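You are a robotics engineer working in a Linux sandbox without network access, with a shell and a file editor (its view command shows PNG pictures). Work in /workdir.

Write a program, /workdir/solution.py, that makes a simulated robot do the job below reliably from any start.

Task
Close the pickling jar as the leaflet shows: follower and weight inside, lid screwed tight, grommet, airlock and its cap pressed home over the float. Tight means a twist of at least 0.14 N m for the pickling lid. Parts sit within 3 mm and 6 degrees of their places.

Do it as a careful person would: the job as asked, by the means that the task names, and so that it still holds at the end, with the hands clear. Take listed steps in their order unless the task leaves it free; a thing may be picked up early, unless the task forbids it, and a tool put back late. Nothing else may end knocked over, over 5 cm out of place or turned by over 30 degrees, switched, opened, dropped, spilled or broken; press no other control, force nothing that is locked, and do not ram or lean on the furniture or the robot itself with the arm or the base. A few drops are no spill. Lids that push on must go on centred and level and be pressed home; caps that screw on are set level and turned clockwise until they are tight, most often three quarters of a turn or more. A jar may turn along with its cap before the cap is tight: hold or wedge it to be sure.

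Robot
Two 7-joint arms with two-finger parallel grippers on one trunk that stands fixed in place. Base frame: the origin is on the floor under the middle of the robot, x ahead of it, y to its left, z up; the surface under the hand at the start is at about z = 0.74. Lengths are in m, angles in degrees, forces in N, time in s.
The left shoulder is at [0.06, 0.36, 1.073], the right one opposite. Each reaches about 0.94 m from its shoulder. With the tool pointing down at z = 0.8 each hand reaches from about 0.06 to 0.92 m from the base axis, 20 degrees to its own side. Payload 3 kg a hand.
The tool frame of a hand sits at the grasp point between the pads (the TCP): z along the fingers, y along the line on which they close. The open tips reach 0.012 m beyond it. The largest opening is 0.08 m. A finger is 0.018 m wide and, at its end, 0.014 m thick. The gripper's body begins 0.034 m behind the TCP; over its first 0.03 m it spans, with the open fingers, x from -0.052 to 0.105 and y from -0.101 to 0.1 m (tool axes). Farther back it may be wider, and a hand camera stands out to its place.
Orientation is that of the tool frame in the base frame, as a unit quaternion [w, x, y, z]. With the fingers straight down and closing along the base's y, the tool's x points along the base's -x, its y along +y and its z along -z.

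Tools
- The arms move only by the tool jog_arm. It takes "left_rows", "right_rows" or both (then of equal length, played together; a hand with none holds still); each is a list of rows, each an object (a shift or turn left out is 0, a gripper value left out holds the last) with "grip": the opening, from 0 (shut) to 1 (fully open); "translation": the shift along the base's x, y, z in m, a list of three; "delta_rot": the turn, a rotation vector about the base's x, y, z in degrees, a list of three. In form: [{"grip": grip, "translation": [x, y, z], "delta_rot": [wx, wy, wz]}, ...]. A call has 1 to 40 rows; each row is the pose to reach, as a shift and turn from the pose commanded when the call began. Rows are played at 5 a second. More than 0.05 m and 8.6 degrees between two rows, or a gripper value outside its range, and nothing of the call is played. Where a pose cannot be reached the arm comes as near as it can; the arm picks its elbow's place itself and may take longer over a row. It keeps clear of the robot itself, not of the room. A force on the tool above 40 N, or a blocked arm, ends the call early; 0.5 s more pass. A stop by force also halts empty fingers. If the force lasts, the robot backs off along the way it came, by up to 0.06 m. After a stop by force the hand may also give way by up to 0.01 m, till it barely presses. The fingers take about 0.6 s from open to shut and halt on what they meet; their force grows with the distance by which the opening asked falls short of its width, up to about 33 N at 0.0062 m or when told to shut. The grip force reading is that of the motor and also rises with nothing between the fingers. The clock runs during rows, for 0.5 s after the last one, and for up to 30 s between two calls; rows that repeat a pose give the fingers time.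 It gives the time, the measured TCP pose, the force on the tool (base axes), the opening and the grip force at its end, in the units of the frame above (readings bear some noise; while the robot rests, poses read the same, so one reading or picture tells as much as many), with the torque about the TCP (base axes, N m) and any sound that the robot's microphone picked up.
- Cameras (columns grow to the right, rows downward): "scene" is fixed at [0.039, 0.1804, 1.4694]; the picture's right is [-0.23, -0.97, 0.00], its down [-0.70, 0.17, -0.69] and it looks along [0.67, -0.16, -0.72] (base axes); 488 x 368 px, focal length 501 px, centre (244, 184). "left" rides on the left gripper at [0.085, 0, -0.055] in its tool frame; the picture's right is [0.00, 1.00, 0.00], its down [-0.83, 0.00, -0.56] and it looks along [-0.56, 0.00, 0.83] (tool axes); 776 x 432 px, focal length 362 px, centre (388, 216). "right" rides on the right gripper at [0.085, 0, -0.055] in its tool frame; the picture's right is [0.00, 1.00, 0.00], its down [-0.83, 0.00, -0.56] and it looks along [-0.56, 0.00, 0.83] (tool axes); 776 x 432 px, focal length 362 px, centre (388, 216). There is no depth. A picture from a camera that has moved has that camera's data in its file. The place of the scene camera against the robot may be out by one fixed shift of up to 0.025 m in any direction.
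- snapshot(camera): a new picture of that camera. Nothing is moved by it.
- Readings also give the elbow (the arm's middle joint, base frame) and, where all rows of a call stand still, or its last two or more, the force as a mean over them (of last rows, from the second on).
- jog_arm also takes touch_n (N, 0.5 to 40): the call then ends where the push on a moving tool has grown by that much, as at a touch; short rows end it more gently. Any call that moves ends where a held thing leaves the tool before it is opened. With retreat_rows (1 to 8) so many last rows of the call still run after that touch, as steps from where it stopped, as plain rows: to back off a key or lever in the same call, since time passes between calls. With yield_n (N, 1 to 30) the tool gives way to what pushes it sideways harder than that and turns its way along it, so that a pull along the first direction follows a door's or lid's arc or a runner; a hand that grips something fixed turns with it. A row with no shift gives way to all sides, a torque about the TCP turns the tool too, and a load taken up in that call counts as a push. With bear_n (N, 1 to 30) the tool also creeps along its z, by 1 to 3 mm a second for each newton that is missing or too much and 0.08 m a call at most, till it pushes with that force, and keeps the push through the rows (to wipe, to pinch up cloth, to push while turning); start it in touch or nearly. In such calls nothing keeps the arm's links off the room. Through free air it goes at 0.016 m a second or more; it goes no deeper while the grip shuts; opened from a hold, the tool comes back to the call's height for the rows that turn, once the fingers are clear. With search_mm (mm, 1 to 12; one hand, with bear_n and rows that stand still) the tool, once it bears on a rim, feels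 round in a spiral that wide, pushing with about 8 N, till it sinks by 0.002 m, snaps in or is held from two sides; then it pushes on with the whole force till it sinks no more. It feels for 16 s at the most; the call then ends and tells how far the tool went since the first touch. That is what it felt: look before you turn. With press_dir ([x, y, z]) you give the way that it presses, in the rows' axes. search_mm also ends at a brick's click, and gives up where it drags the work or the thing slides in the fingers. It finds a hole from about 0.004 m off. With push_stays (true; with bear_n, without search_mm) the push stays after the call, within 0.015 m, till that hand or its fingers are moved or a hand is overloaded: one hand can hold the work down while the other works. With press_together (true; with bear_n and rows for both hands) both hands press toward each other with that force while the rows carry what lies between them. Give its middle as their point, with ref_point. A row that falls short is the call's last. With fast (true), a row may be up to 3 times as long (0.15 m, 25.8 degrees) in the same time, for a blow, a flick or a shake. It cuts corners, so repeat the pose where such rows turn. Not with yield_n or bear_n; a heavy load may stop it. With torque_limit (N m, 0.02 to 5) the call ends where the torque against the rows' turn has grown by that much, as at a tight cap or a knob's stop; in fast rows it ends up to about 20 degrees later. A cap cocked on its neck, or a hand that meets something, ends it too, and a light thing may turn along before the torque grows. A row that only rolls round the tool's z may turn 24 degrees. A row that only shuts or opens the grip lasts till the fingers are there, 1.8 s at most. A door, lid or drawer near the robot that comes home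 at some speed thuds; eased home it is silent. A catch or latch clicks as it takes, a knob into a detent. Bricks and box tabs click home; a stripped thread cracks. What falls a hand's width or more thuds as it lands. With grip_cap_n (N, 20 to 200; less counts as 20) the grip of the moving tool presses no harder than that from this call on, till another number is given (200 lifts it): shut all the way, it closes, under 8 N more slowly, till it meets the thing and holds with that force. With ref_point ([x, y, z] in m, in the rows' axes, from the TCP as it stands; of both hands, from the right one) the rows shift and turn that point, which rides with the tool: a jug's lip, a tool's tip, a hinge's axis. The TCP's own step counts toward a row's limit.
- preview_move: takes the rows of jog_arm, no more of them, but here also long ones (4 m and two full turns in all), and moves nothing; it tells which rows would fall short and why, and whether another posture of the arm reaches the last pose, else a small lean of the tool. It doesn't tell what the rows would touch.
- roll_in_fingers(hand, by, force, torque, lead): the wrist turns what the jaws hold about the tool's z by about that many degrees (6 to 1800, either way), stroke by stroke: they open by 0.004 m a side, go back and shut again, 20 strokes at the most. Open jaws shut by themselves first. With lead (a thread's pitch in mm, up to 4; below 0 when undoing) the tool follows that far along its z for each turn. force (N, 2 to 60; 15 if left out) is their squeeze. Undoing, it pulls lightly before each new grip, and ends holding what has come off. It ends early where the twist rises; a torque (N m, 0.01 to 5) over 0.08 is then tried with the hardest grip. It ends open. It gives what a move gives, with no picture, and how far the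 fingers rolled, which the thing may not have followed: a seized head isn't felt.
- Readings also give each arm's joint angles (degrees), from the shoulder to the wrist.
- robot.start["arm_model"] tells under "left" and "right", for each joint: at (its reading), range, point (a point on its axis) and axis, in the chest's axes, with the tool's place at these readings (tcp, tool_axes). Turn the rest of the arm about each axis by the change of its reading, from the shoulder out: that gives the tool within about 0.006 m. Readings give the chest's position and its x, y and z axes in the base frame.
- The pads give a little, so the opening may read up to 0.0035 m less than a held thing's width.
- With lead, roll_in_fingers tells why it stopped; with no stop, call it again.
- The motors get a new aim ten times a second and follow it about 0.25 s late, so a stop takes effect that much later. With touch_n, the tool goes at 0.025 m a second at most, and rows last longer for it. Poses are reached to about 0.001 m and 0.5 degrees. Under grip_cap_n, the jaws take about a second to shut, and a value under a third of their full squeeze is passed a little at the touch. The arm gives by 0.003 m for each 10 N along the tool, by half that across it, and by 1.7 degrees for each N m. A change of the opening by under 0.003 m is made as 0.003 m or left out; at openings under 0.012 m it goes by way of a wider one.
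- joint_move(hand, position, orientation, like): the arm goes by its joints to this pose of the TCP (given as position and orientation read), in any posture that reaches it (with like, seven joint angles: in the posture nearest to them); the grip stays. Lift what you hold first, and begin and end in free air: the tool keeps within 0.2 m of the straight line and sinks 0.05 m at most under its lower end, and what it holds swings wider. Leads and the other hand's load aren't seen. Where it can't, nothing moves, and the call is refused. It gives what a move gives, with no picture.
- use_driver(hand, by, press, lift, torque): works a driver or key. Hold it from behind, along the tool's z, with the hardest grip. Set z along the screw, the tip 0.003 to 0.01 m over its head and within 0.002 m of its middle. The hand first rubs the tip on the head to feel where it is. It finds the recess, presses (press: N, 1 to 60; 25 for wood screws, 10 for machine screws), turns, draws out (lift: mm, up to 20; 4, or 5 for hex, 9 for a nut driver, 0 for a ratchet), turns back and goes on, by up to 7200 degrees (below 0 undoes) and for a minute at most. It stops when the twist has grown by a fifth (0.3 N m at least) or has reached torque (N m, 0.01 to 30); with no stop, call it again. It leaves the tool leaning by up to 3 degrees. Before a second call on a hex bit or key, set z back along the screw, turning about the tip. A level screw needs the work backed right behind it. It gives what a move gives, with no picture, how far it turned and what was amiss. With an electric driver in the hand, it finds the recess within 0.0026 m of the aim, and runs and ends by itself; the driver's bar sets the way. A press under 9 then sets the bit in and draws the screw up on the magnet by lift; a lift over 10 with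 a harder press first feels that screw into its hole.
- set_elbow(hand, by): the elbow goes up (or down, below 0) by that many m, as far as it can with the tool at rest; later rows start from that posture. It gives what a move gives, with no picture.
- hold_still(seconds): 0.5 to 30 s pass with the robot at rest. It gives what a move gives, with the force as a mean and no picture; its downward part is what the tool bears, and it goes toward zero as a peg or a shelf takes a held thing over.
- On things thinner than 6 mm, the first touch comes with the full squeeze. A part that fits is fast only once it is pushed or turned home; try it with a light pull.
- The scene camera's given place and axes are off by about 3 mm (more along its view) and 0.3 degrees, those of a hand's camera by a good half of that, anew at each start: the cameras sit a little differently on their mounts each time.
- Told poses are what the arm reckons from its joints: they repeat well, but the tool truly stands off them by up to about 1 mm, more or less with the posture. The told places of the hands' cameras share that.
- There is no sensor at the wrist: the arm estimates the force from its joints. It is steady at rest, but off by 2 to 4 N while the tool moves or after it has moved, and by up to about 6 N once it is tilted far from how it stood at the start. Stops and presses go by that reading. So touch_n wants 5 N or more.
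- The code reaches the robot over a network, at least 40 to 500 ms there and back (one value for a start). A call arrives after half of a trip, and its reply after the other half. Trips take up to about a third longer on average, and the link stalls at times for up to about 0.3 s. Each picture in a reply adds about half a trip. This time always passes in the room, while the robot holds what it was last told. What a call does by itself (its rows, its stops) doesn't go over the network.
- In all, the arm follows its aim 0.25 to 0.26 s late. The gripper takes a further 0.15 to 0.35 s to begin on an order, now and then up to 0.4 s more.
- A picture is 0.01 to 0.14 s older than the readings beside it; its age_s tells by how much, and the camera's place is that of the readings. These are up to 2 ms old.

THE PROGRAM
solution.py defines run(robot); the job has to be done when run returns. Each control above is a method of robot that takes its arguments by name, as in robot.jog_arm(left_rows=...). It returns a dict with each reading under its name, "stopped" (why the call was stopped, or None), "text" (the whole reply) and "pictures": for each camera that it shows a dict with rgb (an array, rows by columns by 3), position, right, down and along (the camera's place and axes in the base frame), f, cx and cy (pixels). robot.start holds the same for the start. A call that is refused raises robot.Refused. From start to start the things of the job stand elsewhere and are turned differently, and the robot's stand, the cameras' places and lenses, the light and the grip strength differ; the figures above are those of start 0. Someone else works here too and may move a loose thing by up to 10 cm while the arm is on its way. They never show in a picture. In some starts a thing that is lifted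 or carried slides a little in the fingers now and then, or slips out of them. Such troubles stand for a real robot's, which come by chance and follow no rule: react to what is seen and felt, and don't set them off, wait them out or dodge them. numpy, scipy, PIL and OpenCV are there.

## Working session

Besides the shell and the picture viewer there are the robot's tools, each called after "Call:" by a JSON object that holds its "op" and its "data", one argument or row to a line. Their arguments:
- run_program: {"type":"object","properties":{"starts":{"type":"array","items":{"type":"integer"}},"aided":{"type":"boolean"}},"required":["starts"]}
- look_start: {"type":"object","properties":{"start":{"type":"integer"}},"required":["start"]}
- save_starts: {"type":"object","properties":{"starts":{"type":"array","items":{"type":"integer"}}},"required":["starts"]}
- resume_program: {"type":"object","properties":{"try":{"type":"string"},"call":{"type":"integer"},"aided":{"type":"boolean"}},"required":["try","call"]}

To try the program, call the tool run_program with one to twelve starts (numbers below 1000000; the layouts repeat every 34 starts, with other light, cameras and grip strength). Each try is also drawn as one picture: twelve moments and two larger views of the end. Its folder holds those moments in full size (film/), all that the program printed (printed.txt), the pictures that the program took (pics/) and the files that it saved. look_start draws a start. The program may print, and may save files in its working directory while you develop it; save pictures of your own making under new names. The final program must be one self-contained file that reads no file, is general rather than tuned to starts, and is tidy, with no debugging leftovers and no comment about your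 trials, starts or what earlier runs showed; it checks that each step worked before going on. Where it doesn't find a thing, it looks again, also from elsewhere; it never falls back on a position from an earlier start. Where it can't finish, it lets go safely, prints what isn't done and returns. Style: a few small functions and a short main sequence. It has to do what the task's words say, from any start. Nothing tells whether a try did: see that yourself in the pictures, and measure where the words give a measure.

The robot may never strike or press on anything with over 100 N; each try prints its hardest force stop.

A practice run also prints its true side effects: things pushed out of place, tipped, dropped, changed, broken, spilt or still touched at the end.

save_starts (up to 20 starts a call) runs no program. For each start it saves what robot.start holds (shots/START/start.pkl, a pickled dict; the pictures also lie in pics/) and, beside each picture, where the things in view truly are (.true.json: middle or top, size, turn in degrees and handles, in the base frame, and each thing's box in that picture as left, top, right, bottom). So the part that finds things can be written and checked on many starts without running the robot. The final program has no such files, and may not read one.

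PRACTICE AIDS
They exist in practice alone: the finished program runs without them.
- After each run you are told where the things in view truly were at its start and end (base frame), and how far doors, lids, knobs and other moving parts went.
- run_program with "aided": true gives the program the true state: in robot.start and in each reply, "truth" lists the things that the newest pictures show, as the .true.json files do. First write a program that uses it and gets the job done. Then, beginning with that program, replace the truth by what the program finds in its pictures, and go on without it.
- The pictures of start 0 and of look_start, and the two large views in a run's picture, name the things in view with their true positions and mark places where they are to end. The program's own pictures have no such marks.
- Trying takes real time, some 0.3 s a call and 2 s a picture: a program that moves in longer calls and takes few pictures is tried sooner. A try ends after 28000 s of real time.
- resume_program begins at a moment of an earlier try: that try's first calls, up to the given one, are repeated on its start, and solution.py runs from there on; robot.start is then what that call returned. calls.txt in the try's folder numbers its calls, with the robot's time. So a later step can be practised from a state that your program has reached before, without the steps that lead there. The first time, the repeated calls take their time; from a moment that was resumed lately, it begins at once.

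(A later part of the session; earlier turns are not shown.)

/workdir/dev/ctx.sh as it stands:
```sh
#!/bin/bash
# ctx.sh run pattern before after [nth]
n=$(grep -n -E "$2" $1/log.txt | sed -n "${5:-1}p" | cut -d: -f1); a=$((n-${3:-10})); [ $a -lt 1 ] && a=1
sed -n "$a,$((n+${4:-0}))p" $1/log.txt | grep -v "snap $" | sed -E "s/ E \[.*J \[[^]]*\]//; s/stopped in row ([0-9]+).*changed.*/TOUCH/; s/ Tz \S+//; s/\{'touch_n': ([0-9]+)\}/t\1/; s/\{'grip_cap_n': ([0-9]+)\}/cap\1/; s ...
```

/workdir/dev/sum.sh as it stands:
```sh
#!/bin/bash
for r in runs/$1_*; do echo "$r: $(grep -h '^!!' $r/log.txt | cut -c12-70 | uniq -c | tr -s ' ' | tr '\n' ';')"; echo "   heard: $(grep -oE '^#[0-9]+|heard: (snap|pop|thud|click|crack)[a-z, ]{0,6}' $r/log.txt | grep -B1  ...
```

Call:
{"op": "run_program", "data": {
  "starts": [101,105,108,110,113,115,122,126,127,130,131,134]
}}

```text
start 101: the program ran to its end; ended at 950 s after 508 calls; force stops 0; side effects: none; picture: runs/049_start101/film.png
truly, at the start (base frame, m): pickling jar middle [0.674, -0.008, 0.81], turned 49.0 degrees; pickle follower middle [0.613, 0.132, 0.755], turned -29.0 degrees; pickling weight middle [0.809, -0.036, 0.749], turned 35.0 degrees; airlock float middle [0.471, 0.138, 0.755], turned -55.0 degrees; pickling lid middle [0.52, 0.072, 0.751], turned -170.0 degrees; rubber grommet middle [0.756, -0.113, 0.749], turned -58.0 degrees; airlock middle [0.43, -0.081, 0.777], turned -151.0 degrees; airlock cap middle [0.342, -0.086, 0.746], turned 13.0 degrees; pickling jar leaflet middle [0.607, -0.258, 0.873], turned -179.0 degrees; drying block middle [0.43, -0.081, 0.75], turned -151.0 degrees
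truly, at the end (base frame, m): pickling jar middle [0.674, -0.019, 0.81], turned -28.0 degrees; pickle follower middle [0.674, -0.019, 0.863], turned -50.0 degrees; pickling weight middle [0.673, -0.019, 0.861], turned 170.0 degrees; airlock float middle [0.674, -0.019, 0.929], turned 14.0 degrees; pickling lid middle [0.674, -0.019, 0.878], turned -157.0 degrees; rubber grommet middle [0.674, -0.019, 0.89], turned 160.0 degrees; airlock middle [0.674, -0.019, 0.916], turned -68.0 degrees; airlock cap middle [0.674, -0.019, 0.946], turned 142.0 degrees
The jar is closed.

start 105: the program ran to its end; ended at 892 s after 479 calls; force stops 0; side effects: none; picture: runs/049_start105/film.png
truly, at the start (base frame, m): pickling jar middle [0.641, 0.03, 0.81], turned -138.0 degrees; pickle follower middle [0.494, 0.02, 0.755], turned -140.0 degrees; pickling weight middle [0.361, 0.055, 0.749], turned -77.0 degrees; airlock float middle [0.644, -0.061, 0.755], turned -52.0 degrees; pickling lid middle [0.842, 0.063, 0.751], turned -98.0 degrees; rubber grommet middle [0.699, 0.119, 0.749], turned 172.0 degrees; airlock middle [0.437, -0.088, 0.777], turned -176.0 degrees; airlock cap middle [0.344, -0.016, 0.746], turned 33.0 degrees; pickling jar leaflet middle [0.627, -0.297, 0.873], turned -175.0 degrees; drying block middle [0.437, -0.088, 0.75], turned -176.0 degrees
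truly, at the end (base frame, m): pickling jar middle [0.66, 0.03, 0.81], turned 168.0 degrees; pickle follower middle [0.662, 0.029, 0.863], turned 35.0 degrees; airlock float middle [0.66, 0.03, 0.929], turned 136.0 degrees; pickling lid middle [0.66, 0.03, 0.878], turned -117.0 degrees; rubber grommet middle [0.66, 0.03, 0.89], turned 134.0 degrees; airlock middle [0.66, 0.03, 0.916], turned 115.0 degrees; airlock cap middle [0.66, 0.03, 0.946], turned -34.0 degrees
The jar is closed.

start 108: the program ran to its end; ended at 956 s after 486 calls; force stops 0; side effects: none; picture: runs/049_start108/film.png
truly, at the start (base frame, m): pickling jar middle [0.319, -0.02, 0.81], turned -7.0 degrees; pickle follower middle [0.636, -0.039, 0.755], turned -78.0 degrees; pickling weight middle [0.783, -0.185, 0.749], turned 40.0 degrees; airlock float middle [0.682, -0.233, 0.755], turned 106.0 degrees; pickling lid middle [0.53, -0.166, 0.751], turned 66.0 degrees; rubber grommet middle [0.528, -0.086, 0.749], turned -116.0 degrees; airlock middle [0.445, -0.054, 0.777], turned -174.0 degrees; airlock cap middle [0.56, 0.01, 0.746], turned -48.0 degrees; pickling jar leaflet middle [0.519, -0.413, 0.873], turned 173.0 degrees; drying block middle [0.445, -0.054, 0.75], turned -174.0 degrees
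truly, at the end (base frame, m): pickling jar middle [0.332, -0.002, 0.81], turned -84.0 degrees; pickle follower middle [0.333, -0.003, 0.863], turned -37.0 degrees; pickling weight middle [0.333, -0.003, 0.861], turned 103.0 degrees; airlock float middle [0.332, -0.002, 0.929], turned -122.0 degrees; pickling lid middle [0.332, -0.002, 0.878], turned -107.0 degrees; rubber grommet middle [0.332, -0.002, 0.89], turned 6.0 degrees; airlock middle [0.332, -0.002, 0.916], turned -51.0 degrees; airlock cap middle [0.332, -0.002, 0.946], turned 55.0 degrees
The jar is closed.

start 110: the program ran to its end; ended at 1016 s after 485 calls; force stops 0; side effects: none; picture: runs/049_start110/film.png
truly, at the start (base frame, m): pickling jar middle [0.826, -0.104, 0.81], turned -105.0 degrees; pickle follower middle [0.857, 0.087, 0.755], turned 171.0 degrees; pickling weight middle [0.504, 0.096, 0.749], turned 47.0 degrees; airlock float middle [0.638, 0.066, 0.755], turned 128.0 degrees; pickling lid middle [0.708, 0.017, 0.751], turned 109.0 degrees; rubber grommet middle [0.496, -0.147, 0.749], turned 24.0 degrees; airlock middle [0.581, -0.137, 0.777], turned -165.0 degrees; airlock cap middle [0.447, -0.055, 0.746], turned -24.0 degrees; pickling jar leaflet middle [0.678, -0.319, 0.873], turned -171.0 degrees; drying block middle [0.581, -0.137, 0.75], turned -165.0 degrees
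truly, at the end (base frame, m): pickling jar middle [0.78, -0.095, 0.81], turned 176.0 degrees; pickle follower middle [0.782, -0.095, 0.863], turned -142.0 degrees; pickling weight middle [0.782, -0.096, 0.861], turned 28.0 degrees; airlock float middle [0.78, -0.096, 0.929], turned -157.0 degrees; pickling lid middle [0.78, -0.095, 0.878], turned -16.0 degrees; rubber grommet middle [0.78, -0.095, 0.89], turned 88.0 degrees; airlock middle [0.78, -0.095, 0.916], turned -78.0 degrees; airlock cap middle [0.78, -0.095, 0.946], turned 66.0 degrees
The jar is closed.

start 113: the program ran to its end; ended at 1241 s after 583 calls; force stops 0; side effects: none; picture: runs/049_start113/film.png
truly, at the start (base frame, m): pickling jar middle [0.543, 0.04, 0.81], turned 92.0 degrees; pickle follower middle [0.688, -0.039, 0.755], turned -74.0 degrees; pickling weight middle [0.775, -0.001, 0.749], turned 110.0 degrees; airlock float middle [0.518, 0.125, 0.755], turned -133.0 degrees; pickling lid middle [0.552, -0.073, 0.751], turned 57.0 degrees; rubber grommet middle [0.467, -0.117, 0.749], turned -14.0 degrees; airlock middle [0.448, -0.004, 0.777], turned -173.0 degrees; airlock cap middle [0.363, -0.025, 0.746], turned -144.0 degrees; pickling jar leaflet middle [0.593, -0.27, 0.873], turned 179.0 degrees; drying block middle [0.448, -0.004, 0.75], turned -173.0 degrees
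truly, at the end (base frame, m): pickling jar middle [0.548, 0.038, 0.81], turned 77.0 degrees; pickle follower middle [0.549, 0.039, 0.863], turned 10.0 degrees; airlock float middle [0.548, 0.038, 0.929], turned 141.0 degrees; pickling lid middle [0.548, 0.038, 0.878], turned -33.0 degrees; rubber grommet middle [0.548, 0.038, 0.89], turned -25.0 degrees; airlock middle [0.548, 0.038, 0.916], turned 79.0 degrees; airlock cap middle [0.548, 0.038, 0.946], turned 93.0 degrees
The jar is closed.

start 115: the program ran to its end; ended at 1017 s after 465 calls; force stops 0; side effects: none; picture: runs/049_start115/film.png
truly, at the start (base frame, m): pickling jar middle [0.691, -0.145, 0.81], turned -97.0 degrees; pickle follower middle [0.868, -0.045, 0.755], turned 84.0 degrees; pickling weight middle [0.791, -0.147, 0.749], turned 123.0 degrees; airlock float middle [0.767, -0.246, 0.755], turned -153.0 degrees; pickling lid middle [0.536, -0.059, 0.751], turned 26.0 degrees; rubber grommet middle [0.718, -0.03, 0.749], turned -92.0 degrees; airlock middle [0.551, -0.174, 0.777], turned 158.0 degrees; airlock cap middle [0.498, 0.044, 0.746], turned -30.0 degrees; pickling jar leaflet middle [0.747, -0.421, 0.873], turned -167.0 degrees; drying block middle [0.551, -0.174, 0.75], turned 158.0 degrees
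truly, at the end (base frame, m): pickling jar middle [0.699, -0.208, 0.81], turned -119.0 degrees; pickle follower middle [0.7, -0.208, 0.863], turned 19.0 degrees; pickling weight middle [0.701, -0.208, 0.861], turned 139.0 degrees; airlock float middle [0.699, -0.208, 0.929], turned -139.0 degrees; pickling lid middle [0.699, -0.208, 0.878], turned -134.0 degrees; rubber grommet middle [0.699, -0.208, 0.89], turned 44.0 degrees; airlock middle [0.699, -0.208, 0.916], turned -120.0 degrees; airlock cap middle [0.699, -0.208, 0.946], turned 29.0 degrees
The jar is closed.

start 122: the program ran to its end; ended at 950 s after 473 calls; force stops 0; side effects: none; picture: runs/049_start122/film.png
truly, at the start (base frame, m): pickling jar middle [0.628, 0.055, 0.81], turned 70.0 degrees; pickle follower middle [0.532, 0.19, 0.755], turned -88.0 degrees; pickling weight middle [0.865, 0.048, 0.749], turned -87.0 degrees; airlock float middle [0.544, -0.033, 0.755], turned -136.0 degrees; pickling lid middle [0.765, 0.025, 0.751], turned -145.0 degrees; rubber grommet middle [0.461, 0.204, 0.749], turned -21.0 degrees; airlock middle [0.489, 0.065, 0.777], turned 151.0 degrees; airlock cap middle [0.4, 0.044, 0.746], turned -128.0 degrees; pickling jar leaflet middle [0.603, -0.27, 0.873], turned 178.0 degrees; drying block middle [0.489, 0.065, 0.75], turned 151.0 degrees
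truly, at the end (base frame, m): pickling jar middle [0.6, 0.067, 0.81], turned 16.0 degrees; pickle follower middle [0.601, 0.068, 0.863], turned 152.0 degrees; pickling weight middle [0.601, 0.068, 0.861], turned 82.0 degrees; airlock float middle [0.6, 0.069, 0.929], turned 73.0 degrees; pickling lid middle [0.6, 0.067, 0.878], turned -130.0 degrees; rubber grommet middle [0.6, 0.067, 0.89], turned -109.0 degrees; airlock middle [0.6, 0.067, 0.916], turned 67.0 degrees; airlock cap middle [0.6, 0.067, 0.946], turned 119.0 degrees
The jar is closed.

start 126: the program ran to its end; ended at 1191 s after 583 calls; force stops 0; side effects: none; picture: runs/049_start126/film.png
truly, at the start (base frame, m): pickling jar middle [0.65, -0.091, 0.81], turned 101.0 degrees; pickle follower middle [0.687, -0.183, 0.755], turned 88.0 degrees; pickling weight middle [0.771, -0.141, 0.749], turned 114.0 degrees; airlock float middle [0.773, -0.036, 0.755], turned 129.0 degrees; pickling lid middle [0.438, 0.006, 0.751], turned 146.0 degrees; rubber grommet middle [0.555, -0.114, 0.749], turned 23.0 degrees; airlock middle [0.472, -0.171, 0.777], turned -178.0 degrees; airlock cap middle [0.532, 0.007, 0.746], turned 50.0 degrees; pickling jar leaflet middle [0.672, -0.368, 0.873], turned 169.0 degrees; drying block middle [0.472, -0.171, 0.75], turned -178.0 degrees
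truly, at the end (base frame, m): pickling jar middle [0.666, -0.062, 0.81], turned 29.0 degrees; pickle follower middle [0.665, -0.062, 0.863], turned 66.0 degrees; airlock float middle [0.666, -0.063, 0.929], turned 134.0 degrees; pickling lid middle [0.666, -0.062, 0.878], turned -35.0 degrees; rubber grommet middle [0.666, -0.062, 0.89], turned 141.0 degrees; airlock middle [0.666, -0.062, 0.916], turned -107.0 degrees; airlock cap middle [0.666, -0.062, 0.946], turned -38.0 degrees
The jar is closed.

start 127: the program ran to its end; ended at 986 s after 515 calls; force stops 1, the hardest at 47 N; side effects: none; picture: runs/049_start127/film.png
truly, at the start (base frame, m): pickling jar middle [0.495, 0.165, 0.81], turned 79.0 degrees; pickle follower middle [0.788, -0.051, 0.755], turned 116.0 degrees; pickling weight middle [0.681, -0.051, 0.749], turned -176.0 degrees; airlock float middle [0.576, 0.109, 0.755], turned -15.0 degrees; pickling lid middle [0.787, 0.122, 0.751], turned 121.0 degrees; rubber grommet middle [0.449, 0.024, 0.749], turned 89.0 degrees; airlock middle [0.475, -0.047, 0.777], turned -177.0 degrees; airlock cap middle [0.57, -0.006, 0.746], turned 116.0 degrees; pickling jar leaflet middle [0.613, -0.235, 0.873], turned 178.0 degrees; drying block middle [0.475, -0.047, 0.75], turned -177.0 degrees
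truly, at the end (base frame, m): pickling jar middle [0.413, 0.148, 0.81], turned 44.0 degrees; pickle follower middle [0.413, 0.148, 0.863], turned -135.0 degrees; pickling weight middle [0.412, 0.149, 0.861], turned -90.0 degrees; airlock float middle [0.413, 0.147, 0.929], turned -110.0 degrees; pickling lid middle [0.413, 0.148, 0.878], turned -178.0 degrees; rubber grommet middle [0.413, 0.148, 0.89], turned 7.0 degrees; airlock middle [0.413, 0.148, 0.916], turned 106.0 degrees; airlock cap middle [0.413, 0.148, 0.946], turned 12.0 degrees
The jar is closed.

start 130: the program ran to its end; ended at 1122 s after 528 calls; force stops 0; side effects: none; picture: runs/049_start130/film.png
truly, at the start (base frame, m): pickling jar middle [0.694, 0.032, 0.81], turned -176.0 degrees; pickle follower middle [0.812, -0.013, 0.755], turned 2.0 degrees; pickling weight middle [0.529, 0.185, 0.749], turned -37.0 degrees; airlock float middle [0.456, 0.169, 0.755], turned 1.0 degrees; pickling lid middle [0.645, 0.161, 0.751], turned 170.0 degrees; rubber grommet middle [0.602, -0.071, 0.749], turned 166.0 degrees; airlock middle [0.475, 0.044, 0.777], turned -145.0 degrees; airlock cap middle [0.493, -0.087, 0.746], turned 132.0 degrees; pickling jar leaflet middle [0.716, -0.27, 0.873], turned 177.0 degrees; drying block middle [0.475, 0.044, 0.75], turned -145.0 degrees
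truly, at the end (base frame, m): pickling jar middle [0.708, 0.073, 0.81], turned 131.0 degrees; pickle follower middle [0.709, 0.073, 0.863], turned 155.0 degrees; pickling weight middle [0.71, 0.074, 0.861], turned -3.0 degrees; airlock float middle [0.708, 0.073, 0.929], turned -89.0 degrees; pickling lid middle [0.708, 0.073, 0.878], turned -163.0 degrees; rubber grommet middle [0.708, 0.073, 0.89], turned 89.0 degrees; airlock middle [0.708, 0.073, 0.916], turned 140.0 degrees; airlock cap middle [0.708, 0.073, 0.946], turned 56.0 degrees
The jar is closed.

start 131: the program ran to its end; ended at 926 s after 461 calls; force stops 0; side effects: none; picture: runs/049_start131/film.png
truly, at the start (base frame, m): pickling jar middle [0.697, -0.116, 0.81], turned 16.0 degrees; pickle follower middle [0.846, -0.026, 0.755], turned 112.0 degrees; pickling weight middle [0.633, -0.006, 0.749], turned -172.0 degrees; airlock float middle [0.691, -0.235, 0.755], turned -178.0 degrees; pickling lid middle [0.744, 0.039, 0.751], turned 34.0 degrees; rubber grommet middle [0.791, -0.164, 0.749], turned -97.0 degrees; airlock middle [0.52, -0.04, 0.777], turned 169.0 degrees; airlock cap middle [0.59, 0.081, 0.746], turned 60.0 degrees; pickling jar leaflet middle [0.644, -0.38, 0.873], turned -175.0 degrees; drying block middle [0.52, -0.04, 0.75], turned 169.0 degrees
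truly, at the end (base frame, m): pickling jar middle [0.705, -0.105, 0.81], turned -16.0 degrees; pickle follower middle [0.704, -0.107, 0.863], turned 151.0 degrees; pickling weight middle [0.704, -0.107, 0.861], turned -64.0 degrees; airlock float middle [0.705, -0.105, 0.929], turned -6.0 degrees; pickling lid middle [0.705, -0.105, 0.878], turned -148.0 degrees; rubber grommet middle [0.705, -0.105, 0.89], turned -98.0 degrees; airlock middle [0.705, -0.105, 0.916], turned -114.0 degrees; airlock cap middle [0.705, -0.105, 0.946], turned 128.0 degrees
The jar is closed.

start 134: the program ran to its end; ended at 1115 s after 499 calls; force stops 0; side effects: none; picture: runs/049_start134/film.png
truly, at the start (base frame, m): pickling jar middle [0.661, 0.029, 0.81], turned 63.0 degrees; pickle follower middle [0.775, 0.135, 0.755], turned 168.0 degrees; pickling weight middle [0.71, -0.072, 0.749], turned -61.0 degrees; airlock float middle [0.502, -0.019, 0.755], turned -155.0 degrees; pickling lid middle [0.824, 0.042, 0.751], turned 157.0 degrees; rubber grommet middle [0.735, -0.149, 0.749], turned -172.0 degrees; airlock middle [0.587, -0.107, 0.777], turned 141.0 degrees; airlock cap middle [0.495, 0.046, 0.746], turned 25.0 degrees; pickling jar leaflet middle [0.727, -0.313, 0.873], turned -172.0 degrees; drying block middle [0.587, -0.107, 0.75], turned 141.0 degrees
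truly, at the end (base frame, m): pickling jar middle [0.686, 0.028, 0.81], turned -14.0 degrees; pickle follower middle [0.686, 0.03, 0.863], turned -46.0 degrees; pickling weight middle [0.686, 0.031, 0.861], turned -172.0 degrees; airlock float middle [0.686, 0.029, 0.929], turned -79.0 degrees; pickling lid middle [0.686, 0.028, 0.878], turned 108.0 degrees; rubber grommet middle [0.686, 0.028, 0.89], turned 16.0 degrees; airlock middle [0.686, 0.028, 0.916], turned -124.0 degrees; airlock cap middle [0.686, 0.028, 0.946], turned 105.0 degrees
The jar is closed.
```

```bash
cd /workdir; cp -r src src_049; dev/sum.sh 049 | cut -c1-260
```

```text
runs/049_start101: 
   heard: #363 snap #415 snap #496 snap  | twists 0.04 -0.07 0.05 0.18 0.25 0.16 0.11 0.23 0.34  | searches 0
runs/049_start105: 
   heard: #334 snap #387 snap #467 snap  | twists 0.04 0.14 0.14 0.26 0.20 0.41  | searches 1
runs/049_start108:  1 take the lid is not where it was;
   heard: #341 snap #392 snap #474 snap  | twists 0.00 -0.06 0.01 -0.05 0.11 0.20 0.22 0.25 0.23 0.45  | searches 3
runs/049_start110: 
   heard: #340 snap #392 snap #473 snap  | twists 0.01 0.15 0.13 0.25 0.21 0.38 0.34  | searches 2
runs/049_start113:  2 line_up the weight slipped out of the fingers;
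   heard: #206 thud #439 snap #490 snap #571 snap  | twists -0.04 0.06 -0.05 0.01 0.18 0.18 0.31  | searches 2
runs/049_start115: 
   heard: #319 snap #370 snap #453 snap  | twists 0.02 0.12 0.23 0.36  | searches 2
runs/049_start122: 
   heard: #328 snap #379 snap #461 snap  | twists 0.18 0.11 0.25 0.18 0.26  | searches 2
runs/049_start126:  1 find_on_jar the jar is not where it was;
   heard: #437 snap #490 snap #571 snap  | twists -0.18 -0.05 0.05 0.00 0.03 -0.06 -0.04 -0.07 0.01 0.18 0.07 0.10 0.29 0.45  | searches 1
runs/049_start127:  1 calibrate the jar is not where it was; 1 screw the left hand did not get to its place;
   heard: #371 snap #422 snap #503 snap  | twists 0.18 0.23 0.24  | searches 2
runs/049_start130:  1 take the lid is not where it was;
   heard: #380 snap #433 snap #516 snap  | twists -0.17 0.12 0.18 0.14 0.15 0.41 0.35  | searches 3
runs/049_start131: 
   heard: #316 snap #369 snap #449 snap  | twists 0.01 0.06 0.04 0.02 0.01 0.11 0.20 0.28 0.46  | searches 1
runs/049_start134:  1 take the lid is not where it was;
   heard: #353 snap #406 snap #487 snap  | twists 0.08 0.01 0.17 0.13 0.24 0.19 0.33 0.53  | searches 1
```

View /workdir/runs/049_start113/film.png

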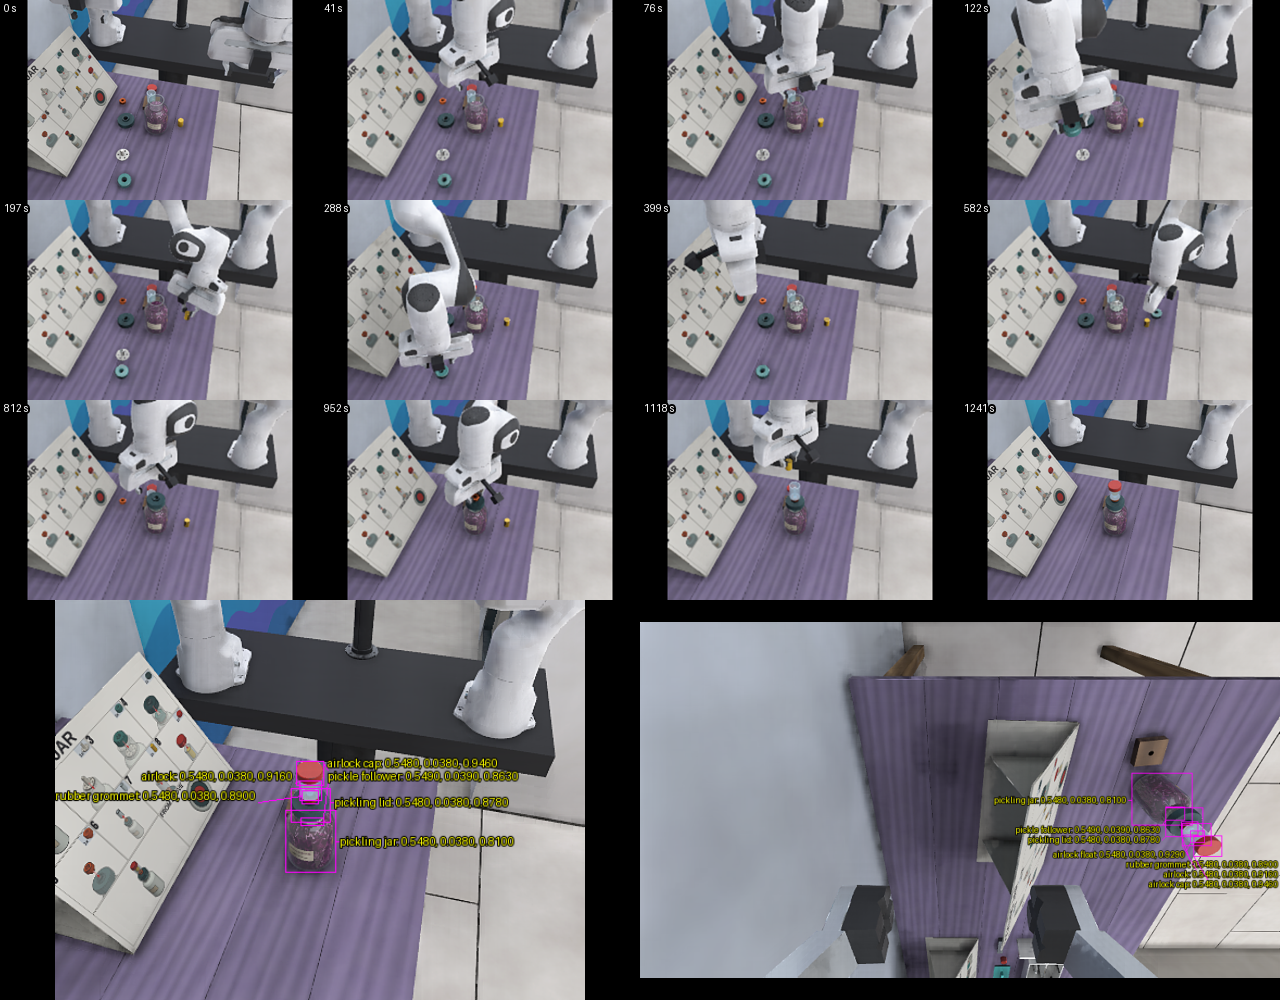

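```bash
cd /workdir; for s in 105 113 126; do echo == $s; grep -E "match weight x2" runs/049_start$s/log.txt | tail -1 | cut -c1-160;  grep -E "match jar" runs/049_start$s/log.txt | tail -1 | cut -c1-160; done; dev/ctx.sh runs/049_start127 "TROUBLE screw" 16 14 | cut -c1-400
```

```text
== 105
     match weight x2 s7 [0.6426 0.0298 0.8523] d [  0.7   0.6 -13.3] lean 0.0 clar 0.93 col 0.74
     match jar+cap@206 x1 s12 [0.661  0.0303 0.74  ] d [0.3 0.9 0. ] lean 0.0 clar 0.62 col 0.14
== 113
     match weight x2 s7 [0.5437 0.0428 0.8517] d [  0.2   0.6 -13.9] lean 0.0 clar 0.95 col 0.72
     match jar+cap@206 x1 s12 [0.5482 0.0392 0.74  ] d [0.8 1.2 0. ] lean 0.0 clar 0.65 col 0.15
== 126
     match weight x2 s7 [ 0.6479 -0.0899  0.8515] d [ -0.8   1.3 -14.1] lean 0.0 clar 0.99 col 0.69
     match jar+cap@206 x1 s12 [ 0.6655 -0.0625  0.74  ] d [ 0.1 -0.1  0. ] lean 0.0 clar 0.59 col 0.14
#221 423.0 l [0.3978, 0.1239, 0.9372] yaw -121.8 tilt -0.2,0.1 F [1.2, -0.9, 0.8] w 0.0801 g 0.1 
 match jar+weight@111.3 x1 s12 [0.4052 0.1352 0.74 ] d [ -6.1 -10.2 0. ] clar 0.22 col 0.20
 match jar+lid@127 x1 s12 [0.4111 0.1439 0.74 ] d [-0.2 -1.4 0. ] clar 0.42 col 0.24
 match jar+lid@130 x1 s12 [0.4112 0.1455 0.74 ] d [-0. 0.1 0. ] clar 0.66 col 0.23
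 match jar+lid@133 x1 s12 [0.4118 0.1469 0.74 ] d [0.5 1.5 0. ] clar 0.53 col 0.22
 match lid x2 s7 [0.4113 0.1455 0.8703] d [ 0. 0. -3.2] clar 0.77 col 0.95
>> screw lid
#224 432.0 l [0.4113, 0.1458, 0.937] yaw 67.7 tilt -0.0,0.0 F [0.9, -1.5, 0.5] w 0.0801 g 0.0 
#225 433.5 l [0.4111, 0.145, 0.916] yaw 67.6 tilt -0.0,0.0 F [1.0, 0.0, 1.2] w 0.0801 g 0.2 t15
#226 434.9 l [0.4109, 0.1451, 0.8976] yaw 67.6 tilt -0.0,0.0 F [-0.1, -1.0, 0.6] w 0.0801 g 0.1 t7
#227 435.8 l [0.412, 0.1457, 0.892] yaw 67.6 tilt -0.0,0.0 F [-0.8, -1.3, 1.2] w 0.0801 g 0.0 t7
#228 436.6 l [0.4111, 0.1454, 0.8884] yaw 67.6 tilt -0.0,0.0 F [0.5, -0.5, 1.0] w 0.0801 g 0.0 t7
#229 437.4 l [0.411, 0.1457, 0.8859] yaw 67.6 tilt -0.0,0.0 F [0.6, -0.1, 0.6] w 0.0801 g 0.0 t7
#230 439.5 l [0.4113, 0.1456, 0.8859] yaw 67.6 tilt -0.0,0.0 F [0.7, -0.1, 0.9] w 0.0608 g 28.6 cap200
#231 441.5 l [0.413, 0.1453, 0.8836] yaw 52.9 tilt 0.6,0.4 F [-3.3, 0.8, 3.6] w 0.0606 g 28.5 {'bear_n': 25} stopped in row 5 (left hand): the force on the tool passed its limit at 47 N (the readings are from a
!! TROUBLE screw the left hand did not get to its place
PRINT Trouble with the lid: the left hand did not get to its place
>> recover
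#232 442.9 l [0.4129, 0.1452, 0.8835] yaw 52.9 tilt 0.4,0.5 F [-0.7, 0.0, 0.1] w 0.0746 g 0.9 cap200
#233 444.5 l [0.4134, 0.1448, 0.9183] yaw 52.9 tilt 0.4,-0.3 F [0.9, -0.9, 1.4] w 0.0746 g 0.0 
#234 445.9 l [0.4135, 0.1446, 1.0297] yaw 52.8 tilt 0.4,0.3 F [0.6, 0.0, 0.7] w 0.0746 g 0.0 
#235 447.1 l [0.4131, 0.1447, 1.0299] yaw 52.8 tilt 0.4,0.3 F [0.8, -0.2, 0.9] w 0.0796 g 0.0 cap200
#236 448.3 l [0.3621, 0.1764, 1.0965] yaw 53.0 tilt 0.4,-0.1 F [1.9, -0.5, 0.0] w 0.0796 g 0.1 
#237 450.8 l [0.3998, 0.02, 1.2006] yaw -14.8 tilt 10.0,0.1 F [-0.4, 0.7, 2.4] w 0.0796 g 0.0 SWING
#240 454.5 l [0.4198, 0.0401, 1.2002] yaw -90.2 tilt 22.1,0.2 F [0.7, -1.7, 0.1] w 0.0796 g 0.1 SWING
#243 458.1 l [0.6399, 0.0198, 1.1702] yaw -89.8 tilt 21.9,-0.0 F [0.4, 0.2, 1.4] w 0.0796 g 0.0 SWING
#246 461.6 l [0.6203, 0.1506, 1.1702] yaw -140.1 tilt 14.9,0.1 F [0.8, -1.6, 0.6] w 0.0796 g 0.1 SWING
```

```bash
cd /workdir; dev/ctx.sh runs/049_start113 "slipped" 8 6 1| cut -c1-330; echo ....;  dev/ctx.sh runs/049_start113 "slipped" 8 6 3| cut -c1-330; echo; dev/ctx.sh runs/049_start126 "TROUBLE" 14 3 | cut -c1-300
```

```text
#138 292.3 r [0.75, -0.0188, 0.7716] yaw 26.2 tilt -0.1,0.2 F [0.5, 0.0, -1.1] w 0.0581 g 0.0 t7
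#139 293.5 r [0.7505, -0.0199, 0.7649] yaw 26.2 tilt 0.1,-0.3 F [-0.6, 0.9, -1.4] w 0.0581 g 0.1 t7
#140 294.4 r [0.7506, -0.019, 0.7624] yaw 26.2 tilt -0.1,0.2 F [-1.1, 0.4, 0.0] w 0.0581 g 0.0 t7
#141 295.2 r [0.7503, -0.0191, 0.759] yaw 26.3 tilt -0.0,-0.4 F [-0.9, 0.9, -0.8] w 0.0581 g 0.1 t7
#142 297.3 r [0.7502, -0.0192, 0.7595] yaw 26.3 tilt -0.0,-0.4 F [-0.8, 0.8, -0.9] w 0.0411 g 18.0 cap20
#143 298.4 r [0.7499, -0.0194, 0.774] yaw 26.3 tilt -0.1,0.2 F [-0.7, 1.0, -1.4] w 0.0411 g 18.2 
>> line_up weight
#144 299.7 r [0.7499, -0.0199, 0.8692] yaw 26.2 tilt 0.1,-0.2 F [-1.2, -0.2, -1.1] w 0.0333 g 0.0 stopped in row 4 (right hand): the held thing left the tool; the commanded pose is now the measured one
!! TROUBLE line_up the weight slipped out of the fingers
PRINT Trouble with the weight: the weight slipped out of the fingers
>> recover
#145 301.2 r [0.7498, -0.0199, 0.8693] yaw 26.3 tilt 0.0,-0.1 F [-1.0, 0.3, -1.7] w 0.0474 g 0.0 cap200
#146 302.9 r [0.7498, -0.02, 0.9047] yaw 26.3 tilt 0.0,-0.1 F [1.1, 0.7, -1.8] w 0.0474 g 0.1 
#147 304.6 r [0.7496, -0.0195, 1.0288] yaw 26.3 tilt 0.1,-0.1 F [-1.8, 1.0, -2.5] w 0.0474 g 0.1 
#148 306.0 r [0.6965, -0.0467, 1.0935] yaw 26.4 tilt -0.1,0.3 F [-1.5, -0.9, -0.4] w 0.0474 g 0.0 
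....
#199 464.0 r [0.7488, -0.0164, 0.7623] yaw 26.5 tilt -0.0,0.0 F [-0.5, -1.0, -1.0] w 0.0585 g 0.0 t7
#200 464.9 r [0.7501, -0.0175, 0.7588] yaw 26.5 tilt -0.0,0.0 F [-2.0, -1.0, -2.2] w 0.0585 g 0.0 t7
#201 467.1 r [0.7502, -0.0175, 0.7589] yaw 26.5 tilt -0.0,0.0 F [-1.9, -1.0, -2.4] w 0.0396 g 17.7 cap20
#202 468.2 r [0.7498, -0.0171, 0.7736] yaw 26.5 tilt -0.0,0.0 F [-2.0, -0.7, -3.4] w 0.0396 g 17.8 
>> line_up weight
#203 470.7 r [0.7501, -0.0177, 1.0298] yaw 26.5 tilt 0.1,0.0 F [-0.4, 0.0, -1.7] w 0.0396 g 17.8 
#204 474.2 r [0.5255, 0.0614, 1.0301] yaw 129.6 tilt -0.5,0.1 F [-1.2, -0.3, -1.6] w 0.0392 g 16.7 
#205 478.7 r [0.5267, 0.061, 0.9345] yaw 129.9 tilt 0.3,-0.1 F [-2.3, -0.6, -1.4] w 0.0318 g 0.2 t15 stopped in row 5 (right hand): the held thing left the tool; the commanded pose is now the measured one
!! TROUBLE line_up the weight slipped out of the fingers
PRINT Trouble with the weight: the weight slipped out of the fingers
>> recover
#206 480.2 r [0.5267, 0.0611, 0.9347] yaw 129.9 tilt 0.3,-0.1 F [-2.4, -0.9, -1.2] w 0.0459 g 0.0 cap200 heard: thud
#207 481.8 r [0.5262, 0.0612, 0.9695] yaw 129.9 tilt 0.3,-0.1 F [0.3, -1.3, -1.8] w 0.0459 g 0.1 
#208 483.1 r [0.5265, 0.0606, 1.0305] yaw 129.9 tilt 0.3,-0.1 F [-1.3, -0.8, -2.9] w 0.0459 g 0.0 
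#209 484.4 r [0.482, 0.021, 1.0937] yaw 130.0 tilt -0.0,0.3 F [-0.2, -0.6, -1.5] w 0.0459 g 0.2 

#273 555.2 r [0.6592, -0.0767, 0.8793] yaw -56.0 tilt 0.3,0.9 F [0.5, -0.7, -0.6] w 0.0598 g 37.9 cap200
#274 557.1 r [0.6612, -0.0711, 0.8797] yaw -71.4 tilt -0.3,0.1 F [-2.6, 4.8, 24.9] w 0.0602 g 37.6 {'bear_n': 25}
#275 559.6 r [0.6613, -0.0715, 0.8796] yaw -71.4 tilt -0.0,0.2 F [1.3, -1.0, -0.3] w 0.08 g 0.1 cap200
 twist 0.07 jar None lid None
#276 560.7 r [0.6613, -0.0715, 0.8796] yaw -71.4 tilt -0.0,0.2 F [1.1, -1.2, 0.0] w 0.08 g 0.1 cap200
#277 562.4 r [0.6597, -0.0771, 0.9] yaw -71.9 tilt -0.8,-1.4 F [0.7, 0.1, -1.7] w 0.08 g 0.0 
>> find_on_jar lid
#278 563.5 r [0.6598, -0.0772, 0.9372] yaw -71.9 tilt -0.9,-0.2 F [1.0, 0.1, -1.2] w 0.08 g 0.1 
#279 566.8 r [0.6727, -0.0795, 0.9369] yaw 24.7 tilt 0.2,0.2 F [1.8, -0.6, -1.0] w 0.08 g 0.0 
 match jar+weight@111.3 x1 s12 [ 0.6379 -0.0828 0.74 ] d [-11.9 7.7 0. ] clar 0.17 col 0.17
 match jar+lid@127 x1 s12 [ 0.6481 -0.1004 0.74 ] d [-1.7 -9.8 0. ] clar 0.14 col 0.08
 match jar+lid@130 x1 s12 [ 0.6397 -0.0788 0.74 ] d [-10.2 11.7 0. ] clar 0.16 col 0.14
 match jar+lid@133 x1 s12 [ 0.6381 -0.0867 0.74 ] d [-11.7 3.8 0. ] clar 0.15 col 0.14
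!! TROUBLE find_on_jar the jar is not where it was
PRINT Trouble with the lid: the jar is not where it was
>> recover
#282 570.1 r [0.6726, -0.0793, 0.9369] yaw 24.5 tilt 0.1,0.2 F [1.7, -0.7, -1.1] w 0.08 g 0.0 cap200
```

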